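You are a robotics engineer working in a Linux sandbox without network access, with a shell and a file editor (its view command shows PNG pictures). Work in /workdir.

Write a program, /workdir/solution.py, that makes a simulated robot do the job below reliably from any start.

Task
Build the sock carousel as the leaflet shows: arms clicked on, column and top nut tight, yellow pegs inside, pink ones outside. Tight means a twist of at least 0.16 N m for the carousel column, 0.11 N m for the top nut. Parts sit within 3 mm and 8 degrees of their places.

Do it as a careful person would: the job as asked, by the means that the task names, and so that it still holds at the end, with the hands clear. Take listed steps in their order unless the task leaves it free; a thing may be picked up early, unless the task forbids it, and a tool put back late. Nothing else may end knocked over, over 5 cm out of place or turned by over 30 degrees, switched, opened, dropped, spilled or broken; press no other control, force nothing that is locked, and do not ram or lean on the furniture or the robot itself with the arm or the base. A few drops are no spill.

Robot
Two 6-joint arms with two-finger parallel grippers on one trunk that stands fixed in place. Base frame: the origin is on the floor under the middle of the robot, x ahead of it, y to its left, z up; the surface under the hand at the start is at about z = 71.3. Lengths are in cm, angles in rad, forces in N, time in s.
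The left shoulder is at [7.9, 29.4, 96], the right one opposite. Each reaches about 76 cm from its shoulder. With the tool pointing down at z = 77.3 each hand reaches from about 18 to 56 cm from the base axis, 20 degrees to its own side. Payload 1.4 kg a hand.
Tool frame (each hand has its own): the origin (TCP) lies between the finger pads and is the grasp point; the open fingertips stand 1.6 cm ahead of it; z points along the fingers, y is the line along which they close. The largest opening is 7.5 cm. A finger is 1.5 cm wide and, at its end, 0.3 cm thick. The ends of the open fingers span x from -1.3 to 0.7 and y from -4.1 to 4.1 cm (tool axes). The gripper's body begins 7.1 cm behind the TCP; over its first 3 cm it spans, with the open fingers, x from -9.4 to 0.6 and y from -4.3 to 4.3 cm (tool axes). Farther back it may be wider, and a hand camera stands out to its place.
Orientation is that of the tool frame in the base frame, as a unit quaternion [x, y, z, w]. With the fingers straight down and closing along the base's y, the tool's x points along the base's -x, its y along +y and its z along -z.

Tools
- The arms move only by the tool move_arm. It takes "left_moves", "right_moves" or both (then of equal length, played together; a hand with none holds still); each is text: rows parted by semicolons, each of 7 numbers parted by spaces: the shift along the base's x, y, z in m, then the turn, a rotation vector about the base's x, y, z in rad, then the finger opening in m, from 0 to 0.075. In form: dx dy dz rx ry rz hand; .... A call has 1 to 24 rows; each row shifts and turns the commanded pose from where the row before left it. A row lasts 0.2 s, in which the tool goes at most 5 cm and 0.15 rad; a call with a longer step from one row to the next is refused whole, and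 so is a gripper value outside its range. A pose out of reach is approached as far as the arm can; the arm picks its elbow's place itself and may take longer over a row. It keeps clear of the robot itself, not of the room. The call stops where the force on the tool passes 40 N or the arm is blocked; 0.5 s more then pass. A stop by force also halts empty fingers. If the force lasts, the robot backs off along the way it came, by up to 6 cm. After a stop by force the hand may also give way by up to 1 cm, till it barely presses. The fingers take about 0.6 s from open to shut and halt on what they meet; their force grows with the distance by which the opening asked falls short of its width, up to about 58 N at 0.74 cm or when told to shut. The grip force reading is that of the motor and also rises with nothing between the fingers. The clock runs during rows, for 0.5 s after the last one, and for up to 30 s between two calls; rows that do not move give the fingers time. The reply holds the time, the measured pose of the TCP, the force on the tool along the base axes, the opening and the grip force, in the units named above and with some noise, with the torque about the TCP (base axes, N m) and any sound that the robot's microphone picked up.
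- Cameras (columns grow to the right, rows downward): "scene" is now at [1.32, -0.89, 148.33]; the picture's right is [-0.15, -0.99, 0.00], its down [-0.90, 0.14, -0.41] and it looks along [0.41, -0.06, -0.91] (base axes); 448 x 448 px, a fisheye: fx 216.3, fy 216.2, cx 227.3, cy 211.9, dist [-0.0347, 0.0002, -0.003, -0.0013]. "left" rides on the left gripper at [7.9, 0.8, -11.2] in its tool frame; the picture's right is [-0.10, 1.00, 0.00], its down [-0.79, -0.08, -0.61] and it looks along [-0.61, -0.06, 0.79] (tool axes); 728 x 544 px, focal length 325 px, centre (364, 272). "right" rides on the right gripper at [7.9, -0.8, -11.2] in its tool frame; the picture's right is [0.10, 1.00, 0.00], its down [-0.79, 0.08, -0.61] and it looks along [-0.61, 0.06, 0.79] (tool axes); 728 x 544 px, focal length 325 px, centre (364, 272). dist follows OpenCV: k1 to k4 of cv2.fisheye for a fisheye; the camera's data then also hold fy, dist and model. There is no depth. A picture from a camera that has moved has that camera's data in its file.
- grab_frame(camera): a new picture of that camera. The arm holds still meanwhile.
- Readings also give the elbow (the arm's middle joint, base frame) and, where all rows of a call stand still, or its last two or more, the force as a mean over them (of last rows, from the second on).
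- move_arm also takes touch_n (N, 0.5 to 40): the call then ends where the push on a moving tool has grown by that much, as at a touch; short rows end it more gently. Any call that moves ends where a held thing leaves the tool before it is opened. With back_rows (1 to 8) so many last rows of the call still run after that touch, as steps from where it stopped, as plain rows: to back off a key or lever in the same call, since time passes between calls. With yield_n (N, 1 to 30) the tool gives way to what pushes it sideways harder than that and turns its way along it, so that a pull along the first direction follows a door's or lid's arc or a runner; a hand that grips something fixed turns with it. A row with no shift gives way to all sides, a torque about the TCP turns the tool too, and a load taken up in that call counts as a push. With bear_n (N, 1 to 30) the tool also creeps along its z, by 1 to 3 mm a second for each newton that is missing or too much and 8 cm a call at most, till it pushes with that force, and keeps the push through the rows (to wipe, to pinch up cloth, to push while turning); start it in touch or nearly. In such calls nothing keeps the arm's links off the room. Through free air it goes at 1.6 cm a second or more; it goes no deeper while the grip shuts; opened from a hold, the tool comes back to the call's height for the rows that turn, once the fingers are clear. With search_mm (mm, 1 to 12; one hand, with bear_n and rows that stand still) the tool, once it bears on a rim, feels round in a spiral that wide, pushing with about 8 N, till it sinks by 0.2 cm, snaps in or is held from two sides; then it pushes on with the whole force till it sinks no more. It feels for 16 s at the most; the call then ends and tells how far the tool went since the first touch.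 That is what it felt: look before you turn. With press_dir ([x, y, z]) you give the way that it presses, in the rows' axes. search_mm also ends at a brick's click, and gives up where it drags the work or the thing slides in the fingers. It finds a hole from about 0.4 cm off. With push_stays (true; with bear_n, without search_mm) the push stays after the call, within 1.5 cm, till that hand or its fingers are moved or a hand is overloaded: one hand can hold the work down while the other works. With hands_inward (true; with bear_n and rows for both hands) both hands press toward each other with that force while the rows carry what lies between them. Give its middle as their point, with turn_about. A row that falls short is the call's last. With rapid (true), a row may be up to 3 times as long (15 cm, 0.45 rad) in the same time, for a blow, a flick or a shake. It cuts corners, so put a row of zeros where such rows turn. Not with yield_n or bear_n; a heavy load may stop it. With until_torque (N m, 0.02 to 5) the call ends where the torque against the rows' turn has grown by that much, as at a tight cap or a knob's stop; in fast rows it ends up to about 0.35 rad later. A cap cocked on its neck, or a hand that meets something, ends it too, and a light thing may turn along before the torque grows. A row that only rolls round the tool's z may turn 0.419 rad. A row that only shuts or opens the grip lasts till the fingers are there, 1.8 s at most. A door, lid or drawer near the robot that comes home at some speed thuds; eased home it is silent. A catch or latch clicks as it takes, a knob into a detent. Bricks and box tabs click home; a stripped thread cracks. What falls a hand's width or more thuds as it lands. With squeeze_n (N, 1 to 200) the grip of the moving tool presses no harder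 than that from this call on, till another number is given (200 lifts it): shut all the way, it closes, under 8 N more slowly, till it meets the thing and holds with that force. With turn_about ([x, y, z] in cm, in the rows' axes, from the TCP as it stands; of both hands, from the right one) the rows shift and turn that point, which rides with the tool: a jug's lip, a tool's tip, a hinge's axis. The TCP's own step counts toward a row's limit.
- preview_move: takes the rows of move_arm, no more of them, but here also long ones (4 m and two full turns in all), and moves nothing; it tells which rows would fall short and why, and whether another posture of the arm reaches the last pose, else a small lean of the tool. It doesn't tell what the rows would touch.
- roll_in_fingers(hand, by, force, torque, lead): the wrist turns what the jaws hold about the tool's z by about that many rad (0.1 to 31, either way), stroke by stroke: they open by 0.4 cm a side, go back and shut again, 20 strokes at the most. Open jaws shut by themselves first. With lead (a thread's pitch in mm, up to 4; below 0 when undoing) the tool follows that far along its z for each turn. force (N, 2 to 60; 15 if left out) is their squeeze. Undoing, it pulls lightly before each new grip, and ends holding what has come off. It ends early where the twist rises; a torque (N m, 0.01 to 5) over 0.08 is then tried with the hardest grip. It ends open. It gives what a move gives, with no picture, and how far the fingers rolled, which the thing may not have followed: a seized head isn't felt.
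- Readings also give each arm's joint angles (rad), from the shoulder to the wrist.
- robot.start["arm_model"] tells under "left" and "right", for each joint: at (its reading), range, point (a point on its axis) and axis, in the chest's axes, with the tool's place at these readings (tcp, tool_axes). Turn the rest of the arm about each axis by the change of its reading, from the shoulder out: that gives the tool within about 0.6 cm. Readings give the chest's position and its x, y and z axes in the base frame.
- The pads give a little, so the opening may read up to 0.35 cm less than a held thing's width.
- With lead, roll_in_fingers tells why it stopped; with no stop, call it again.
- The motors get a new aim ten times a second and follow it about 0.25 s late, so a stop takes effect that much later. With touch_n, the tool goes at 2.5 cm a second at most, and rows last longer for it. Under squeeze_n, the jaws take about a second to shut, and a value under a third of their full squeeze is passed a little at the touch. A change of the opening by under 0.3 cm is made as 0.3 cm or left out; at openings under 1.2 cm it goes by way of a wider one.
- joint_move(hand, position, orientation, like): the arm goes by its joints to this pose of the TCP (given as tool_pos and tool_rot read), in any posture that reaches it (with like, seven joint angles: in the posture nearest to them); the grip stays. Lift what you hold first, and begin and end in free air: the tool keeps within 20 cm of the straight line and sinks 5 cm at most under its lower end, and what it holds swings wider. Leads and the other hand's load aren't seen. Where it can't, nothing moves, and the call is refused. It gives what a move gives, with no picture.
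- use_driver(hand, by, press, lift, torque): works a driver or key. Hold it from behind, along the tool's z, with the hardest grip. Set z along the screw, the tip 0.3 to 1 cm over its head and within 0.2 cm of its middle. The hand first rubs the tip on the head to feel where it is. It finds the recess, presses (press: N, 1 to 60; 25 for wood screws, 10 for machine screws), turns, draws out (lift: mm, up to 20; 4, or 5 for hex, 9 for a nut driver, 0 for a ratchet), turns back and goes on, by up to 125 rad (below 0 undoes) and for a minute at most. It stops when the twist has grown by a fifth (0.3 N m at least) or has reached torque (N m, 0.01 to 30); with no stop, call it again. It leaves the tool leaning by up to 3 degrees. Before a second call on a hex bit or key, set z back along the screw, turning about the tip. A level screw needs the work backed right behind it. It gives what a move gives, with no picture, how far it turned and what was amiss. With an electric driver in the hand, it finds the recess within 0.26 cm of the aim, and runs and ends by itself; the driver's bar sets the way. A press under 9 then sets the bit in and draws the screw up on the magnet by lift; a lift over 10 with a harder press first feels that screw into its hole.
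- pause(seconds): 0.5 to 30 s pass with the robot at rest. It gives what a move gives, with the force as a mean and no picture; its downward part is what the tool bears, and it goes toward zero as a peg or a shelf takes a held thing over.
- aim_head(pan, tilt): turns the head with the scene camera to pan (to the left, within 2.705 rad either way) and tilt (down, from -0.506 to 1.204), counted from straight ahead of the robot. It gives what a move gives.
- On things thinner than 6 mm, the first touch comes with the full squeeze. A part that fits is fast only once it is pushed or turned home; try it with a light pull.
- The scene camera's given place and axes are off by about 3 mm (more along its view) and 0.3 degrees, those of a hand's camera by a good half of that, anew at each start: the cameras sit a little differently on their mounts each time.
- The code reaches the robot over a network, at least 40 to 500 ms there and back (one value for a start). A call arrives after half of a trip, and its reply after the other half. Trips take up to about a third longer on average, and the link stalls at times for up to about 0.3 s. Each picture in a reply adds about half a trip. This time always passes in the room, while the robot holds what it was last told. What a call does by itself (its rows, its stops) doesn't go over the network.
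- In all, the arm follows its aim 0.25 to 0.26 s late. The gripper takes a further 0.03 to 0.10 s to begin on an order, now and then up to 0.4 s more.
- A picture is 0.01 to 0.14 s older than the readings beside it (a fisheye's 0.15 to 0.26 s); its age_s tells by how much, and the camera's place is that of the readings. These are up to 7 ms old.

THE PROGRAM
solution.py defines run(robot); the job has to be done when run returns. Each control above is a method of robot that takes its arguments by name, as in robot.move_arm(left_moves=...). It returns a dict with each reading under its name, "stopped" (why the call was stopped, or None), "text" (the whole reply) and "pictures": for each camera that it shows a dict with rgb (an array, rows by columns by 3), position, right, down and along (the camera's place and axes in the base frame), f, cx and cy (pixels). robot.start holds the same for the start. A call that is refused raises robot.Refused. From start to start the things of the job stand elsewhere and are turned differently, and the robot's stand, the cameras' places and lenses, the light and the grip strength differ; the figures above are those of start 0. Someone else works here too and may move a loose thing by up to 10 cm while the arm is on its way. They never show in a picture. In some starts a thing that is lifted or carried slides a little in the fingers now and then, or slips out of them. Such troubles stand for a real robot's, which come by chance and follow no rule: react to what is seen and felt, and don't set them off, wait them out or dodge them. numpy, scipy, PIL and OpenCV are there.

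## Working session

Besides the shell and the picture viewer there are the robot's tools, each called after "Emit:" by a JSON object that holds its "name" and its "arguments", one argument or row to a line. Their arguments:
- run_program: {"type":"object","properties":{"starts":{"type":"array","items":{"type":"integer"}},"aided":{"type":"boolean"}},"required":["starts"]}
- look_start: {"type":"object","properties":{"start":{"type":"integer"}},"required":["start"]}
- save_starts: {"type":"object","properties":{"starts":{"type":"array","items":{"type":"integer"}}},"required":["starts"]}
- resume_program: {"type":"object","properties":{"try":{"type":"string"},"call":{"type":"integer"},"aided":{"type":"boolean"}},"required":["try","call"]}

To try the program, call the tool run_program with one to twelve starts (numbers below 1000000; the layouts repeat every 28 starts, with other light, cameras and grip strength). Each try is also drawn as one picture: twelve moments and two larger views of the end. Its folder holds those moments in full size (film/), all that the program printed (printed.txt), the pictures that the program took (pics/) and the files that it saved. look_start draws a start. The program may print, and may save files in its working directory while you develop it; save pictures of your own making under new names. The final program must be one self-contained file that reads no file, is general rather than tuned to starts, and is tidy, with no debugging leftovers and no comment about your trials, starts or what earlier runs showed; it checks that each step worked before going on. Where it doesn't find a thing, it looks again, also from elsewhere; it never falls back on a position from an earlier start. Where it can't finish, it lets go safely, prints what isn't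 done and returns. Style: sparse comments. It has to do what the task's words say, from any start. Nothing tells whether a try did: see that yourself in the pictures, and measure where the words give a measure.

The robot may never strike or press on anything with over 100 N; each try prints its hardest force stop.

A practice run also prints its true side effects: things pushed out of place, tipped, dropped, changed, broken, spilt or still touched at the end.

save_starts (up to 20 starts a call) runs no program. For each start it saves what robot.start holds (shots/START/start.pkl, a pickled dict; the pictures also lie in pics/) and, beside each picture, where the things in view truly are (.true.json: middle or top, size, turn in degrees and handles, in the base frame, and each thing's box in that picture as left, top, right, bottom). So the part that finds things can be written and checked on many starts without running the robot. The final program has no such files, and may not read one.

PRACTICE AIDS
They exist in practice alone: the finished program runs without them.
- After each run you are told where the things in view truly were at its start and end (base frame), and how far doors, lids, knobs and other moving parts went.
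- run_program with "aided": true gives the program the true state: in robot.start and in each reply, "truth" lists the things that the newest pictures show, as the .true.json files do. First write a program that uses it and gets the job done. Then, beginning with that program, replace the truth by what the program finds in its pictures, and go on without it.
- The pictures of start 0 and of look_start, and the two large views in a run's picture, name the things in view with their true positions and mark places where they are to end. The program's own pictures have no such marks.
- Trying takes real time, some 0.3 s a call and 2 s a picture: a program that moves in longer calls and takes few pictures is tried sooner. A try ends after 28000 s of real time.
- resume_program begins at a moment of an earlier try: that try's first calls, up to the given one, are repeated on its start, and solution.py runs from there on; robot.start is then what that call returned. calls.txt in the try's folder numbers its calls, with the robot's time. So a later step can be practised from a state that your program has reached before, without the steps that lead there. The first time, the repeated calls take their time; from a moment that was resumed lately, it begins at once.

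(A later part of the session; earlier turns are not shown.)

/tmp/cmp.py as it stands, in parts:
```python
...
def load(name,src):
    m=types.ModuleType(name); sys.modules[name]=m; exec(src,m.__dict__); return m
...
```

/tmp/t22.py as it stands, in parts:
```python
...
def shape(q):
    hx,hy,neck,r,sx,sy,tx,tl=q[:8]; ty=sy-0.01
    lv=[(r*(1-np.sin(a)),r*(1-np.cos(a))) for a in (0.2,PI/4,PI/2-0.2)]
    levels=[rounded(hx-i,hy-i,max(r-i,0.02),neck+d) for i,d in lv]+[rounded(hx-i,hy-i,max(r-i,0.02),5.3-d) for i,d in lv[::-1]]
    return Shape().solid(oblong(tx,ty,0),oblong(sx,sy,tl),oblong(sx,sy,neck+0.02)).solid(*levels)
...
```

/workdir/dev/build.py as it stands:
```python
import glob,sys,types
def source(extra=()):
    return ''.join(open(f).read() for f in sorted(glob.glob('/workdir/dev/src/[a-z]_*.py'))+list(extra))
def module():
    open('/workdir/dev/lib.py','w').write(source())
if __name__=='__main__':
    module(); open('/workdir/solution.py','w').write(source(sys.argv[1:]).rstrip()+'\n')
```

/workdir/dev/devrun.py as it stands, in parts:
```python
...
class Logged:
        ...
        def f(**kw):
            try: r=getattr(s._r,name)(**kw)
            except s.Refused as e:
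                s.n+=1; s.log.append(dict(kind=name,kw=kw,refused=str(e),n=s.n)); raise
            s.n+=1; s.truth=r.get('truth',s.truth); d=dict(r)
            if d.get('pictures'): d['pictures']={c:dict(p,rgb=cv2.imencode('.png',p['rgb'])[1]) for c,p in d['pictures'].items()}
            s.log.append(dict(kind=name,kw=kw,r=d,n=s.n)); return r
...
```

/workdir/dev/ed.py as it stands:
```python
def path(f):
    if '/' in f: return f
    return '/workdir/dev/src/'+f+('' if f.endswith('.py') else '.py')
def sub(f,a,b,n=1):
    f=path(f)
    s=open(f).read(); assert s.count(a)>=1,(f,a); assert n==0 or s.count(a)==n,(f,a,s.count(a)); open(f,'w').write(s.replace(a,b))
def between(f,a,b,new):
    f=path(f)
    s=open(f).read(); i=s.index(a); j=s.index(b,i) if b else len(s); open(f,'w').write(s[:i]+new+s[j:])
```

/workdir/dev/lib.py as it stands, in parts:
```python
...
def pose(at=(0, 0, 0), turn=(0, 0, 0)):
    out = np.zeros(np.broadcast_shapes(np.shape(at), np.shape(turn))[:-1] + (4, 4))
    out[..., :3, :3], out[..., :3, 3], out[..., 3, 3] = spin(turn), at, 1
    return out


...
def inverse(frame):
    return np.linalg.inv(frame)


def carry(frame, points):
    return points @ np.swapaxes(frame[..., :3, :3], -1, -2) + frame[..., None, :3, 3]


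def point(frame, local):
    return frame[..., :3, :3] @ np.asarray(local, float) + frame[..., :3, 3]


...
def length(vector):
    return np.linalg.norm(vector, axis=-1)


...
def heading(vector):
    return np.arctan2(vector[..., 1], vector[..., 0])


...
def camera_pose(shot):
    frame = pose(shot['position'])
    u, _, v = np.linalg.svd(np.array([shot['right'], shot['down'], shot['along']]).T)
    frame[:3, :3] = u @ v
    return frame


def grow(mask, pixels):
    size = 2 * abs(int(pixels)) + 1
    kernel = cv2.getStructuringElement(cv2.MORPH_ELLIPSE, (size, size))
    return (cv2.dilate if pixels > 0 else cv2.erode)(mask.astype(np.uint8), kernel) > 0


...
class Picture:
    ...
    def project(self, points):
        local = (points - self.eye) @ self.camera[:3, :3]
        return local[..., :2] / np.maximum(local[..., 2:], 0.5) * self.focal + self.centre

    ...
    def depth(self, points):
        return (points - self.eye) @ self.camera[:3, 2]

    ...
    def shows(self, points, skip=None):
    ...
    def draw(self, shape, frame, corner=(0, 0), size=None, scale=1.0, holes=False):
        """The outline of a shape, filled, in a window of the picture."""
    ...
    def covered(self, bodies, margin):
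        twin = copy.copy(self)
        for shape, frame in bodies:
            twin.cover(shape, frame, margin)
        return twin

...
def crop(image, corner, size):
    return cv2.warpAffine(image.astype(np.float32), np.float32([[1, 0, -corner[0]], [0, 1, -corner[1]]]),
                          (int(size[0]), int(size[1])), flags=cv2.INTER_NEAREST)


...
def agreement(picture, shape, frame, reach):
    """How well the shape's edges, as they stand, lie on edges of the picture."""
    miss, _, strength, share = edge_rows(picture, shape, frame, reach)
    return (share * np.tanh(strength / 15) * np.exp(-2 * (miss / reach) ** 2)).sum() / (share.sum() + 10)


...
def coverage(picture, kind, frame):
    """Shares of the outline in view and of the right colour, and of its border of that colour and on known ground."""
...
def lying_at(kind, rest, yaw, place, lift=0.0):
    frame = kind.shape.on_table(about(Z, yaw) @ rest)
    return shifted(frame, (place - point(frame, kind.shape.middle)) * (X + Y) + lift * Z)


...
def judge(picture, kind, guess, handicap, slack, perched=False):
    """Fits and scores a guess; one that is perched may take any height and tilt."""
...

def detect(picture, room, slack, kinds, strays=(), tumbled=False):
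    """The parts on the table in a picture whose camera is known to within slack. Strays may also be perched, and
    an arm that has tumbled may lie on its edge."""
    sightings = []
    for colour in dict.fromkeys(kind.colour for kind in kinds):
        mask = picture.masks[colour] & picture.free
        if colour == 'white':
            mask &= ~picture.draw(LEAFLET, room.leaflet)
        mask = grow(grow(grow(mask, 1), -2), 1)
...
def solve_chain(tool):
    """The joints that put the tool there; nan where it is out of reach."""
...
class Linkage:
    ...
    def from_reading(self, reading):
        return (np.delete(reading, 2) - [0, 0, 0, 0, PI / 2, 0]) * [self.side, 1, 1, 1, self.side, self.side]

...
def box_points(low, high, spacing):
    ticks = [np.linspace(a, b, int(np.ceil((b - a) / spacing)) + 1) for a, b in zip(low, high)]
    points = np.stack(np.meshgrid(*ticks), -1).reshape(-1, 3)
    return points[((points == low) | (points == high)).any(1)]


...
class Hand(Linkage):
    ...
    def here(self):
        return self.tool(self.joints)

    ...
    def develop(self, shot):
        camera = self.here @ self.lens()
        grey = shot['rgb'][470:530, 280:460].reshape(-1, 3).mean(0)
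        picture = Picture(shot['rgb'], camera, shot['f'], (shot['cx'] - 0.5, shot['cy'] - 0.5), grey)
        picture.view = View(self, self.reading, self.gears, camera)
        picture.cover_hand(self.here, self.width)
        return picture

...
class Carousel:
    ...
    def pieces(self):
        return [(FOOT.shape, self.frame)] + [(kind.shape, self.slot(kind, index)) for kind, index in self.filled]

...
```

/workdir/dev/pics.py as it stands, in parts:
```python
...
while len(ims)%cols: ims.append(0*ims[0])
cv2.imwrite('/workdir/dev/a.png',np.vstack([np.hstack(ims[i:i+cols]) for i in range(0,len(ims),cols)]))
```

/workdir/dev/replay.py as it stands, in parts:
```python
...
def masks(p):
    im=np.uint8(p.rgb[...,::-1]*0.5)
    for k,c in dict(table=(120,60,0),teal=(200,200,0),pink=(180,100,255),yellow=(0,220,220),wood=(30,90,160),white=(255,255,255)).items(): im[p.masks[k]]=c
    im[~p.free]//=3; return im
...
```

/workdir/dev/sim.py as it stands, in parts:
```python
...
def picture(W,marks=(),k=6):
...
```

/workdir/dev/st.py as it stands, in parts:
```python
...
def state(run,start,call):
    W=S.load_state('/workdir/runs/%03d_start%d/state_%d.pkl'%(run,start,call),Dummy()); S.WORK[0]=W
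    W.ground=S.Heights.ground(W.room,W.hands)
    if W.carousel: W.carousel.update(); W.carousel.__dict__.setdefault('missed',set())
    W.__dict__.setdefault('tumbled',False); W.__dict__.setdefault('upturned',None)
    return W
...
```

```bash
cd /workdir && cat > solution.py <<'EOF'
def run(robot):
    s=robot.start
    print(s['text'][:900])
    r=robot.grab_frame(camera='left')
    print([t for t in r['truth'] if 'pink' in t['name'] and t['centre'][0]<30])
EOF
sed -n 10,24p runs/072_start91/trace.txt; cat runs/071_start91/pics/085_left.json; echo; cat runs/071_start91/pics/088_left.json; cat dev/st.py
```

```text
[64]    land -0.33 -0.08 [-0.3  0.5  3.1]
[65] set down [([44.3, -5.6, 74.5], -48.0, 0, 74.0), ([50.8, -2.3, 74.5], -90.0, 0, 74.0)]
== state 69 t=140 cpu=23 []
[69] move pink peg 17.97 left [-0.52] [1.66] [1.38] None [17.76  6.9  76.64]
[71] confirm pink peg 0.94 30.04 0.99 1.00 [-0.16 -0.13 -0.31  0.   -0.   -0.02] [-0.   -0.   -0.03]
[73] confirm pink peg 0.92 29.55 1.00 1.00 [ 0.04 -0.09  0.02 -0.   -0.   -0.  ] [0.   0.   0.02]
[74] pick miss [ 0.12 -0.2  -0.13 -0.01 -0.    0.  ]
[80]    slip 0.51 0.52 0.48 0.52 [ 0.56 -0.    0.46  0.    0.15 -0.  ]
[80]    held 0.51 27.97 [-2.87 -0.    5.41]
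[82]    land 0.43 0.40 [-0.1 -1.1  1.2]
[83]    land 0.13 0.17 [-3.7  1.2  0.9]
[84]    land -0.17 -0.13 [-2.8  1.4  1.5]
[85]    land -0.47 -0.26 [-3.2  0.3  2.3]
[86]    land -0.77 -0.30 [-2.9  0.7  3.3]
[87] set down [([36.1, 27.6, 76.7], -106.0, 2, 74.0)]
{"position": [19.26, 6.87, 97.93], "right": [0.2534, 0.9582, -0.1333], "down": [0.946, -0.2168, 0.2408], "along": [0.2018, -0.1871, -0.9614], "f": 325.3, "cx": 364.0, "cy": 272.0, "age_s": 0.024}
{"position": [17.14, 7.53, 94.79], "right": [0.2684, 0.9546, -0.1295], "down": [0.9452, -0.2351, 0.2266], "along": [0.1858, -0.1833, -0.9653], "f": 325.3, "cx": 364.0, "cy": 272.0, "age_s": 0.049}import sys; sys.path.insert(0,'/workdir/dev')
import build,types
S=types.ModuleType('S'); sys.modules['S']=S
exec(compile(build.source(['/workdir/dev/devrun.py','/workdir/dev/xlib.py']),'S','exec'),S.__dict__)
S.QUIET=False
class Dummy:
    n=0; truth=None
    class Refused(Exception): pass
def state(run,start,call):
    W=S.load_state('/workdir/runs/%03d_start%d/state_%d.pkl'%(run,start,call),Dummy()); S.WORK[0]=W
    W.ground=S.Heights.ground(W.room,W.hands)
    if W.carousel: W.carousel.update(); W.carousel.__dict__.setdefault('missed',set())
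    W.__dict__.setdefault('tumbled',False); W.__dict__.setdefault('upturned',None)
    return W
globals().update({k:v for k,v in S.__dict__.items() if not k.startswith('__')})
```

Emit:
{"name": "resume_program", "arguments": {
  "try": "071_start91",
  "call": 70,
  "aided": true
}}

```text
start 91: the program ran to its end; ended at 143 s after 1 calls; force stops 0; side effects: none; picture: runs/075_start91/film.png
truly, at the start (base frame, cm): weighted carousel foot middle [36.9, 9.7, 75.8], turned -64.0 degrees; carousel hub middle [59.1, 3.0, 75.1], turned -53.0 degrees; carousel arm middle [36.1, -6.7, 74.5], turned -49.0 degrees; carousel arm middle [33.6, -9.8, 74.5], turned 137.0 degrees; carousel arm middle [44.3, -5.6, 74.5], turned -48.0 degrees; carousel arm middle [50.7, -2.9, 74.5], turned -40.0 degrees; yellow sock peg middle [47.4, -14.7, 76.0], turned 51.0 degrees; yellow sock peg middle [53.1, -24.0, 76.6], turned -145.0 degrees; yellow sock peg middle [62.9, -6.0, 76.6], turned 48.0 degrees; yellow sock peg middle [41.3, -14.1, 76.6], turned -18.0 degrees; pink sock peg middle [56.7, 9.3, 76.6], turned -54.0 degrees; pink sock peg middle [64.1, -24.3, 76.6], turned 108.0 degrees; pink sock peg middle [48.1, -25.2, 76.6], turned -1.0 degrees; pink sock peg middle [18.8, 6.9, 76.6], turned -45.0 degrees; carousel column middle [50.2, 15.6, 75.6], turned 94.0 degrees; top nut middle [72.0, -8.5, 75.0], turned 165.0 degrees
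truly, at the end (base frame, cm): weighted carousel foot middle [36.9, 9.7, 75.8], turned -64.0 degrees; carousel hub middle [59.1, 3.0, 75.1], turned -53.0 degrees; carousel arm middle [36.1, -6.7, 74.5], turned -49.0 degrees; carousel arm middle [33.6, -9.8, 74.5], turned 137.0 degrees; carousel arm middle [44.3, -5.6, 74.5], turned -48.0 degrees; carousel arm middle [51.1, -2.4, 74.5], turned 30.0 degrees; pink sock peg middle [18.8, 6.9, 76.6], turned -45.0 degrees; top nut middle [72.0, -8.5, 75.0], turned 165.0 degrees; crank arm middle [16.4, 28.2, 75.4], turned -45.0 degrees; crank grip middle [24.0, 30.4, 75.7], turned 135.0 degrees; peg block middle [54.4, -15.6, 75.2], turned -45.0 degrees; carousel leaflet middle [62.1, 22.5, 87.3], turned -45.0 degrees
taken
[{'name': 'pink sock peg', 'centre': [18.8, 6.9, 76.6], 'size': [2.0, 1.4, 5.3], 'yaw': -45.0, 'tilt': 0, 'foot_top_z': [74.0, 79.3]}]
```

Emit:
{"name": "resume_program", "arguments": {
  "try": "071_start91",
  "call": 71,
  "aided": true
}}

```text
start 91: the program ran to its end; ended at 144 s after 1 calls; force stops 0; side effects: cr pink3 on the floor; picture: runs/076_start91/film.png
truly, at the start (base frame, cm): weighted carousel foot middle [36.9, 9.7, 75.8], turned -64.0 degrees; carousel hub middle [59.1, 3.0, 75.1], turned -53.0 degrees; carousel arm middle [36.1, -6.7, 74.5], turned -49.0 degrees; carousel arm middle [33.6, -9.8, 74.5], turned 137.0 degrees; carousel arm middle [44.3, -5.6, 74.5], turned -48.0 degrees; carousel arm middle [50.7, -2.9, 74.5], turned -40.0 degrees; yellow sock peg middle [47.4, -14.7, 76.0], turned 51.0 degrees; yellow sock peg middle [53.1, -24.0, 76.6], turned -145.0 degrees; yellow sock peg middle [62.9, -6.0, 76.6], turned 48.0 degrees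; yellow sock peg middle [41.3, -14.1, 76.6], turned -18.0 degrees; pink sock peg middle [56.7, 9.3, 76.6], turned -54.0 degrees; pink sock peg middle [64.1, -24.3, 76.6], turned 108.0 degrees; pink sock peg middle [48.1, -25.2, 76.6], turned -1.0 degrees; pink sock peg middle [18.8, 6.9, 76.6], turned -45.0 degrees; carousel column middle [50.2, 15.6, 75.6], turned 94.0 degrees; top nut middle [72.0, -8.5, 75.0], turned 165.0 degrees
truly, at the end (base frame, cm): weighted carousel foot middle [36.9, 9.7, 75.8], turned -64.0 degrees; carousel hub middle [59.1, 3.0, 75.1], turned -53.0 degrees; carousel arm middle [36.1, -6.7, 74.5], turned -49.0 degrees; carousel arm middle [33.6, -9.8, 74.5], turned 137.0 degrees; carousel arm middle [44.3, -5.6, 74.5], turned -48.0 degrees; carousel arm middle [51.1, -2.4, 74.5], turned 30.0 degrees; pink sock peg middle [14.7, 5.1, 74.9], turned 128.0 degrees; top nut middle [72.0, -8.5, 75.0], turned 165.0 degrees; crank arm middle [16.4, 28.2, 75.4], turned -45.0 degrees; crank grip middle [24.0, 30.4, 75.7], turned 135.0 degrees; spacer sleeve middle [26.9, 46.0, 76.3], turned -45.0 degrees; peg block middle [54.4, -15.6, 75.2], turned -45.0 degrees
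time_s: 143.8
left_tool_pos: [17.56, 5.06, 79.82]
left_tool_rot: [0.093, 0.968, -0.028, -0.231]
left_wrist_force: [0.1, -0.2, 1.7]
left_torque: [-0.04, 0.04, -0.01]
left_gripper_width: 3.26
left_grip_force: 0.1
left_joint angles: [0.841, 0.66, 0.0, 1.897, 0.902, 1.22, 0.593]
left_elbow: [18.11, 16.4, 116.9]
right_tool_pos: [12.69, -47.48, 102.26]
right_tool_rot: [0.559, 0.829, -0.007, 0.0]
right_wrist_force: [1.6, -2.6, 1.8]
right_torque: [-0.02, -0.01, -0.01]
right_gripper_width: 3.0
right_grip_force: 0.0
right_joint angles: [-1.192, -0.15, 0.0, 1.794, 1.491, 1.583, -0.007]
right_elbow: [5.3, -28.21, 122.11]
left joints allow a turn about the tool's z of: [0.0, -0.349]
chest position: [-0.0, 0.0, 96.0]
chest axes: [[1.0, 0.0, 0.0], [0.0, 1.0, 0.0], [0.0, 0.0, 1.0]]
head pan, tilt: [-0.148, 0.951]
[{'name': 'pink sock peg', 'centre': [15.6, 5.0, 75.1], 'size': [2.0, 1.4, 5.3], 'yaw': 113.0, 'tilt': 86, 'foot_top_z': [73.7, 76.5]}]
```

```bash
cd /workdir && ls runs/072_start91/state* | tail -3; cat > /tmp/t.py <<'EOF'
from st import *
import json,glob
n=max(int(f.split('_')[-1][:-4]) for f in glob.glob('/workdir/runs/072_start91/state_*'))
for call in (69,n):
  W=state(72,91,call); h=W.hands[0]
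  peg=pose([18.8,6.9,74],np.radians(-45)*Z)
  def pic(name):
    j=json.load(open('/workdir/runs/071_start91/pics/%s.json'%name)); j['rgb']=cv2.imread('/workdir/runs/071_start91/pics/%s.png'%name)[...,::-1].copy()
    tool=camera_pose(j)@inverse(h.mount); h.reading=solve_chain(inverse(h.shoulder)@tool); h.gears=np.zeros(6); h.width=3.26
    return h.develop(j)
  for name in ('085_left','088_left'):
    p=pic(name)
    s=[x for x in detect(p,W.room,0.25,[PEGS['pink']])]
    print(name,h.here[:3,3],h.reading)
    for x in s:
        print('  seen',x.frame[:3,3],x.fit.frame[:3,3],heading(x.frame[:3,0])*57.3,'head in tool',point(inverse(h.here)@x.fit.frame,4.95*Z),point(inverse(h.here)@x.frame,4.95*Z)); last=x.frame
  for r in ([0.841, 0.66, 0.0, 1.897, 0.902, 1.22, 0.593],[0.84, 0.663, 0.0, 1.902, 0.89, 1.236, 0.593]):
    t=h.tool(h.from_reading(np.array(r))); print(t[:3,3],h.from_reading(np.array(r)),'head in tool',point(inverse(t)@last,4.95*Z), 'yaw',heading(t[:3,1])*57.3)
print(h.low,h.high)
EOF
dev/py /tmp/t.py
```

```text
runs/072_start91/state_873.pkl
runs/072_start91/state_91.pkl
runs/072_start91/state_945.pkl
085_left [21.18  5.98 85.05] [-0.78  0.62  1.71  1.12  0.31 -0.54]
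  seen [17.54  6.79 74.  ] [17.52  6.78 73.88] 134.92348411515144 head in tool [0.29 0.46 7.23] [0.34 0.45 7.12]
088_left [18.94  6.74 81.85] [-0.82  0.64  1.84  0.98  0.32 -0.56]
  seen [17.45  6.7  74.  ] [17.46  6.71 73.98] 135.8582692465587 head in tool [-0.13 -0.24  3.27] [-0.13 -0.22  3.25]
[17.47  6.64 80.3 ] [-0.84  0.66  1.9   0.9   0.35 -0.59] head in tool [-0.65  0.07  1.18] yaw 83.41082167397803
[17.64  6.85 79.93] [-0.84  0.66  1.9   0.89  0.33 -0.59] head in tool [-0.34 -0.17  0.94] yaw 83.09654507216032
085_left [21.15  6.09 85.09] [-0.78  0.62  1.71  1.12  0.31 -0.54]
  seen [17.46  6.88 74.  ] [17.45  6.87 73.91] 134.97571955947484 head in tool [0.3  0.41 7.26] [0.34 0.41 7.18]
088_left [18.92  6.85 81.88] [-0.82  0.64  1.84  0.98  0.32 -0.56]
  seen [17.39  6.78 74.  ] [17.41  6.79 74.01] 135.94818453511917 head in tool [-0.11 -0.28  3.29] [-0.13 -0.27  3.29]
[17.45  6.75 80.32] [-0.84  0.66  1.9   0.9   0.35 -0.59] head in tool [-0.64  0.03  1.22] yaw 83.25377626416333
[17.62  6.96 79.96] [-0.84  0.66  1.9   0.89  0.33 -0.59] head in tool [-0.32 -0.21  0.98] yaw 82.93991427481377
[-3.02 -1.54  0.42 -1.54 -1.54 -2.06] [2.58 2.06 3.05 1.54 1.54 2.06]
```

```bash
cd /workdir && ls runs/072_start92/state* | sort -t_ -k3 -n | head -3; cat > dev/shots.py <<'EOF'
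from st import *
import json,glob,os
def pic(W,run,name,width=None):
    r,s=run.split('.'); base='/workdir/runs/%03d_start%s/pics/%s'%(int(r),s,name)
    h=W.hands[name.endswith('right')]
    j=json.load(open(base+'.json')); j['rgb']=cv2.imread(base+'.png')[...,::-1].copy()
    tool=camera_pose(j)@inverse(h.mount); h.reading=solve_chain(inverse(h.shoulder)@tool); h.gears=np.zeros(6)
    if width is not None: h.width=width
    return h.develop(j)
def names(run,a,b):
    r,s=run.split('.'); fs=[os.path.basename(f)[:-4] for f in glob.glob('/workdir/runs/%03d_start%s/pics/*t.png'%(int(r),s))]
    return sorted([f for f in fs if a<=int(f.split('_')[0])<=b],key=lambda f:int(f.split('_')[0]))
EOF
cat > /tmp/t.py <<'EOF'
from shots import *
n=min(int(f.split('_')[-1][:-4]) for f in glob.glob('/workdir/runs/072_start92/state_*'))
W=state(72,92,n); print(W.room.leaflet[:3,3],[(p.middle) for p in W.map.of(COLUMN)])
for name in names('71.92',77,250):
    p=pic(W,'71.92',name,4.05 if 'right' in name else 7.5)
    c=np.array([[57.6,-18,75.6],[57.6,-14,75.6]])
    if not p.shows(c).any(): continue
    p=p.covered(W.carousel.pieces(),0.2)
    s=[x for x in detect(p,W.room,0.25,[COLUMN,ARM],[COLUMN]) if length(point(x.frame,x.kind.shape.middle)-c[0])<7]
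    print(name,p.shows(c),'d %.0f'%p.depth(c[0]),[(x.kind.name,point(x.frame,x.kind.shape.middle),round(heading(x.frame[:3,2])*57.3),'%.2f met %.2f seen %.2f vote %.1f'%(x.score,x.fit.met,x.seen,x.vote),x.perched) for x in s])
EOF
dev/py /tmp/t.py
```

```text
runs/072_start92/state_45.pkl
runs/072_start92/state_67.pkl
runs/072_start92/state_401.pkl
[ 59.12 -23.95  74.  ] [array([ 55.72, -20.32,  75.57])]
077_right [ True  True] d 18 []
085_right [ True  True] d 31 []
090_right [ True  True] d 27 [('column', array([ 58.  , -18.34,  75.48]), -89, '0.63 met 0.85 seen 0.95 vote 2.0', True)]
096_right [ True False] d 31 []
107_right [ True  True] d 27 []
110_right [ True  True] d 26 []
120_left [ True  True] d 38 [('column', array([ 58.17, -17.95,  75.65]), -88, '0.77 met 0.84 seen 0.99 vote 0.7', False)]
127_right [ True  True] d 33 []
138_left [ True  True] d 24 []
143_right [ True  True] d 30 []
155_left [ True  True] d 31 []
163_right [ True  True] d 31 []
170_right [ True False] d 58 []
178_left [ True  True] d 31 []
185_right [False  True] d 34 []
190_right [False  True] d 30 []
195_right [ True  True] d 31 []
199_right [ True  True] d 28 []
206_right [False  True] d 17 []
214_right [ True  True] d 29 [('column', array([ 57.8 , -18.33,  75.65]), -90, '0.55 met 0.56 seen 1.00 vote 0.7', False)]
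216_right [ True  True] d 48 []
225_right [ True  True] d 24 []
233_right [ True  True] d 30 []
235_right [ True  True] d 42 []
246_right [ True  True] d 29 []
250_left [False  True] d 39 []
```

```bash
cd /workdir && cat > /tmp/t.py <<'EOF'
from shots import *
W=state(72,92,45); ims=[]
for name in ['077_right','085_right','107_right','110_right','127_right','138_left','143_right','155_left','195_right','199_right','225_right','233_right']:
    p=pic(W,'71.92',name,4.05 if 'right' in name else 7.5)
    c=p.project(np.array([57.9,-18,75.6])).astype(int)
    m=p.masks['white']&p.free&~p.draw(LEAFLET,W.room.leaflet); m=grow(grow(grow(m,1),-2),1)
    im=np.uint8(p.rgb[...,::-1]).copy(); L=p.draw(LEAFLET,W.room.leaflet)
    im[L&~grow(L,-1)]=(0,255,0); im[m&~grow(m,-1)]=(0,0,255)
    im=cv2.resize(np.uint8(crop(im,c-90,(180,180))),None,fx=2,fy=2); cv2.putText(im,name,(4,16),0,0.55,(0,255,255),2); ims.append(im)
cv2.imwrite('/workdir/dev/a.png',np.vstack([np.hstack(ims[i:i+4]) for i in (0,4,8)]))
EOF
dev/py /tmp/t.py
```

```text
(no output)
```

View /workdir/dev/a.png

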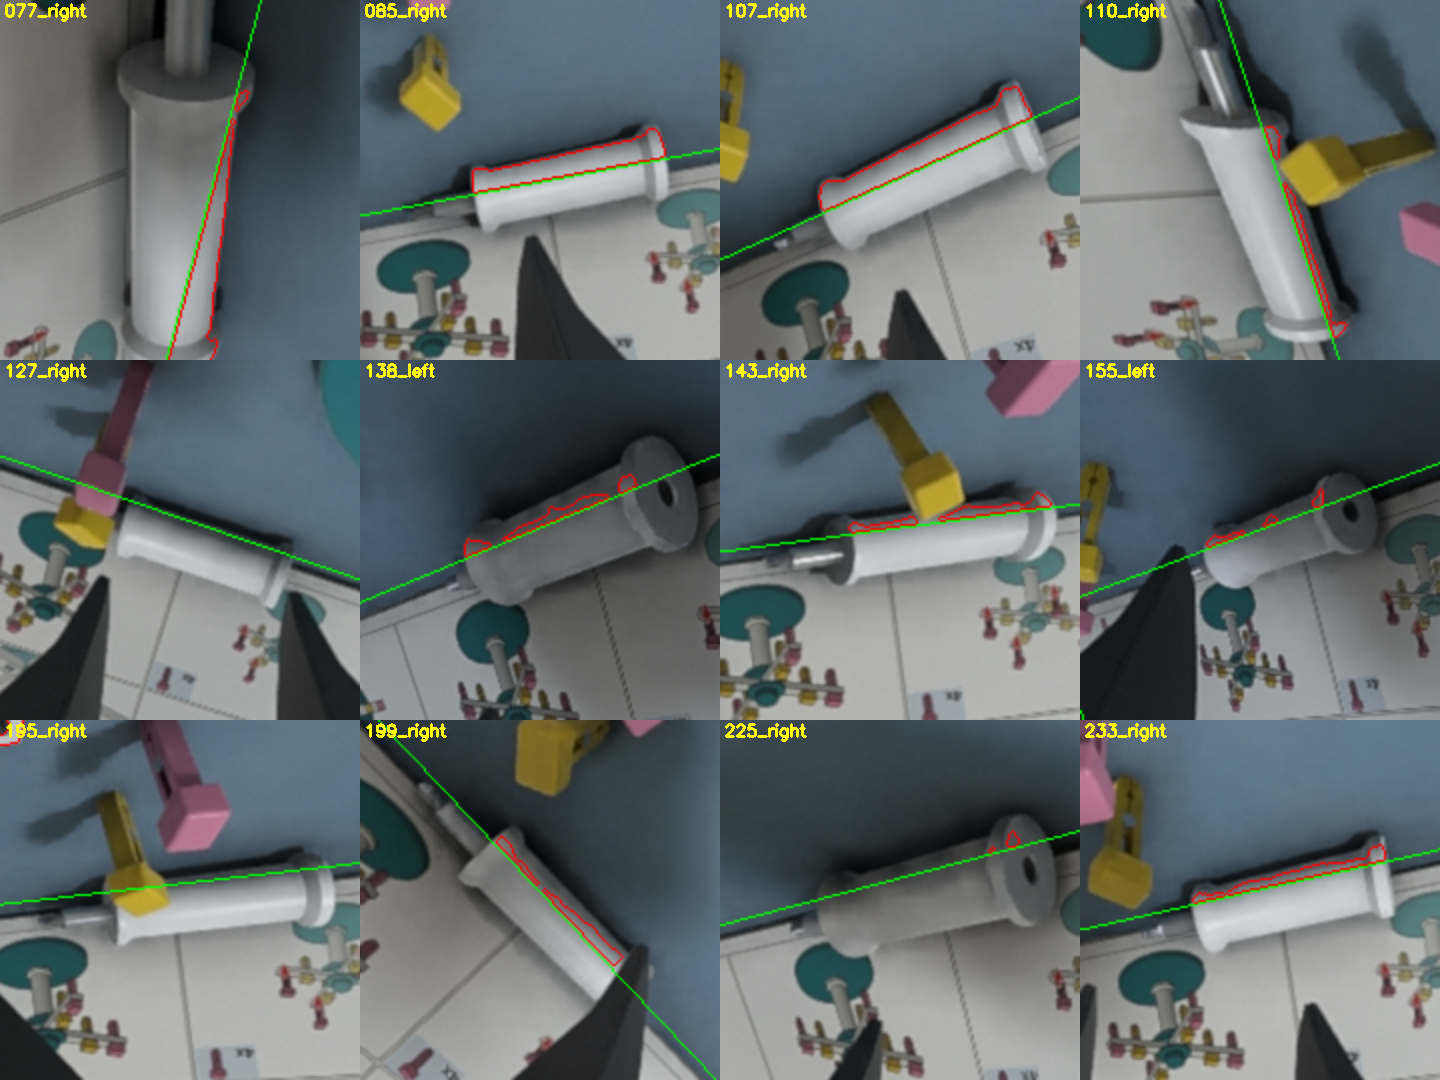

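```bash
cd /workdir && cat > /tmp/e.py <<'EOF'
from ed import *
sub('c_vision',"""def detect(picture, room,""","""def against_leaflet(picture, room, slack):
    \"\"\"A column that has rolled up to the leaflet is white on white, so its edges alone have to tell.\"\"\"
    places = carry(room.leaflet, box_points((-2.2, -LEAFLET_HALF, 1.6), (-0.8, LEAFLET_HALF, 1.6), 0.71))
    frames = [lying_at(COLUMN, COLUMN.rests[0][0], heading(side * room.leaflet[:3, 1]), place)
              for place in places[picture.shows(places) & (picture.depth(places) < 40)] for side in (-1, 1)]
    frames.sort(key=lambda frame: -agreement(picture, COLUMN.shape, frame, 5))
    options = [judge(picture, COLUMN, frame, 0, slack) for frame in frames[:5]]
    options = [replace(one, score=one.fit.met) for one in options if min(one.fit.met, one.seen) > LIMIT and one.vote > 0]
    return sorted(options, key=lambda option: option.score)[-1:]


def detect(picture, room,""")
EOF
dev/py /tmp/e.py; cat > /tmp/t.py <<'EOF'
from shots import *
import time
S.LIMIT=0.3
W=state(72,92,45)
for run,a,b in (('71.92',77,250),('72.92',250,1300)):
 out=[]
 for name in names(run,a,b):
    if not (run=='71.92' or int(name.split('_')[0])%3==0): continue
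    p=pic(W,run,name,4.05 if 'right' in name else 7.5)
    p=p.covered(W.carousel.pieces(),0.2); t=time.time()
    for x in against_leaflet(p,W.room,0.25):
      if run=='71.92' or x.fit.met>0.55: print(name,'%.1fs'%(time.time()-t),point(x.frame,x.kind.shape.middle),round(heading(x.frame[:3,2])*57.3),'met %.2f n %d seen %.2f vote %.1f'%(x.fit.met,x.fit.count,x.seen,x.vote),np.array(coverage(p,COLUMN,x.fit.frame)))
      out.append(x.fit.met)
 print(run,np.sort(out))
EOF
dev/py /tmp/t.py
```

```text
077_right 0.2s [ 57.94 -18.25  75.65] -88 met 0.83 n 149 seen 0.94 vote 1.5 [0.94 0.77 0.13 0.53]
085_right 0.4s [ 58.13 -18.54  75.65] -88 met 0.86 n 110 seen 1.00 vote 1.6 [1.   0.96 0.39 0.54]
090_right 0.2s [ 57.95 -18.34  75.65] -88 met 0.84 n 111 seen 0.95 vote 2.0 [0.95 0.99 0.33 0.53]
096_right 0.4s [ 58.09 -18.38  75.65] -88 met 0.88 n 80 seen 0.70 vote 1.6 [0.7  0.97 0.31 0.64]
102_right 0.1s [ 57.35 -35.22  75.65] 90 met 0.40 n 85 seen 0.49 vote 0.9 [0.49 0.03 0.47 0.25]
107_right 0.4s [ 58.07 -18.6   75.65] -88 met 0.77 n 120 seen 1.00 vote 0.8 [1.   0.97 0.42 0.53]
110_right 0.2s [ 58.04 -17.72  75.65] -87 met 0.77 n 94 seen 1.00 vote 1.2 [1.   0.81 0.43 0.39]
114_right 0.1s [ 56.78 -39.77  75.65] 89 met 0.42 n 54 seen 0.66 vote 1.1 [0.66 0.06 0.42 0.54]
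120_left 0.2s [ 58.17 -17.95  75.65] -88 met 0.86 n 82 seen 0.99 vote 0.8 [0.99 0.78 0.06 0.5 ]
127_right 0.4s [ 58.01 -18.42  75.65] -89 met 0.77 n 100 seen 0.98 vote 0.2 [0.98 0.7  0.38 0.37]
138_left 0.4s [ 58.03 -18.1   75.65] -88 met 0.81 n 122 seen 1.00 vote 0.2 [1.   0.67 0.11 0.51]
143_right 0.4s [ 57.97 -18.39  75.65] -88 met 0.71 n 92 seen 1.00 vote 0.8 [1.   0.82 0.41 0.4 ]
155_left 0.3s [ 58.08 -18.17  75.65] -88 met 0.83 n 93 seen 0.98 vote 0.1 [0.98 0.63 0.27 0.49]
163_right 0.3s [ 58.03 -18.16  75.65] -88 met 0.82 n 101 seen 1.00 vote 0.9 [1.   0.92 0.44 0.41]
178_left 0.3s [ 57.76 -14.33  75.65] 88 met 0.69 n 113 seen 1.00 vote 0.9 [1.   0.82 0.38 0.46]
183_right 0.2s [ 57.54 -39.2   75.65] 91 met 0.39 n 76 seen 1.00 vote 1.3 [1.   0.64 0.44 0.34]
185_right 0.2s [ 58.92 -14.92  75.65] 94 met 0.49 n 51 seen 0.45 vote 0.8 [0.45 0.96 0.51 0.29]
190_right 0.3s [ 58.15 -18.91  75.65] -88 met 0.65 n 97 seen 0.66 vote 1.2 [0.66 0.85 0.47 0.45]
195_right 0.3s [ 58.17 -18.49  75.65] -88 met 0.73 n 95 seen 1.00 vote 0.1 [1.   0.73 0.44 0.39]
199_right 0.3s [ 58.12 -18.4   75.65] -88 met 0.81 n 82 seen 0.85 vote 1.0 [0.85 0.77 0.13 0.49]
206_right 0.2s [ 57.85 -15.66  75.65] -88 met 0.42 n 70 seen 0.55 vote 0.9 [0.55 0.63 0.28 0.52]
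214_right 0.4s [ 57.9  -18.33  75.65] -88 met 0.72 n 108 seen 1.00 vote 1.6 [1.   0.98 0.39 0.52]
220_right 0.2s [ 57.61 -30.97  75.65] 90 met 0.33 n 101 seen 1.00 vote 0.7 [1.   0.19 0.41 0.47]
225_right 0.4s [ 57.85 -14.92  75.65] 93 met 0.67 n 145 seen 1.00 vote 0.6 [1.   0.66 0.37 0.46]
233_right 0.4s [ 58.07 -18.36  75.65] -89 met 0.78 n 109 seen 1.00 vote 0.5 [1.   0.92 0.46 0.49]
235_right 0.1s [59.01 -9.86 75.65] -84 met 0.52 n 74 seen 1.00 vote 0.5 [1.   0.79 0.5  0.44]
239_right 0.2s [ 57.86 -10.73  75.65] -90 met 0.39 n 101 seen 0.91 vote 0.7 [0.91 0.33 0.44 0.5 ]
246_right 0.3s [ 58.01 -18.43  75.65] -87 met 0.64 n 92 seen 1.00 vote 0.4 [1.   0.5  0.36 0.24]
250_left 0.2s [ 58.08 -15.58  75.65] -87 met 0.48 n 44 seen 0.71 vote 0.7 [0.71 0.7  0.39 0.48]
71.92 [0.33 0.39 0.39 0.4  0.42 0.42 0.48 0.49 0.52 0.64 0.65 0.67 0.69 0.71 0.72 0.73 0.77 0.77 0.77 0.78 0.81 0.81 0.82 0.83 0.83 0.84 0.86 0.86 0.88]
351_left 0.4s [ 59.34 -34.86  75.65] 85 met 0.56 n 79 seen 1.00 vote 0.3 [1.   0.48 0.33 0.06]
411_left 0.4s [59.49 -9.41 75.65] -93 met 0.62 n 121 seen 1.00 vote 0.1 [1.   0.87 0.67 0.18]
420_left 0.4s [58.04 -5.9  75.65] 92 met 0.63 n 115 seen 1.00 vote 0.6 [1.   0.87 0.71 0.32]
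72.92 [0.3  0.3  0.31 0.32 0.32 0.34 0.34 0.34 0.34 0.34 0.37 0.37 0.38 0.38 0.38 0.39 0.39 0.39 0.41 0.41 0.42 0.43 0.44 0.44 0.44 0.45 0.46 0.47 0.47 0.47 0.48 0.48 0.48 0.49 0.5  0.51 0.51 0.56 0.62
 0.63]
```

```bash
cd /workdir; wc -l dev/src/*.py; diff -r dev/src071 dev/src | head -150
```

```text
   107 dev/src/a_geom.py
   188 dev/src/b_shapes.py
   485 dev/src/c_vision.py
   323 dev/src/d_arm.py
   278 dev/src/e_space.py
   237 dev/src/f_hand.py
   389 dev/src/g_job.py
   987 dev/src/h_build.py
  2994 total
diff -r dev/src071/c_vision.py dev/src/c_vision.py
369a370,380
> def against_leaflet(picture, room, slack):
>     """A column that has rolled up to the leaflet is white on white, so its edges alone have to tell."""
>     places = carry(room.leaflet, box_points((-2.2, -LEAFLET_HALF, 1.6), (-0.8, LEAFLET_HALF, 1.6), 0.71))
>     frames = [lying_at(COLUMN, COLUMN.rests[0][0], heading(side * room.leaflet[:3, 1]), place)
>               for place in places[picture.shows(places) & (picture.depth(places) < 40)] for side in (-1, 1)]
>     frames.sort(key=lambda frame: -agreement(picture, COLUMN.shape, frame, 5))
>     options = [judge(picture, COLUMN, frame, 0, slack) for frame in frames[:5]]
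>     options = [replace(one, score=one.fit.met) for one in options if min(one.fit.met, one.seen) > LIMIT and one.vote > 0]
>     return sorted(options, key=lambda option: option.score)[-1:]
> 
> 
```

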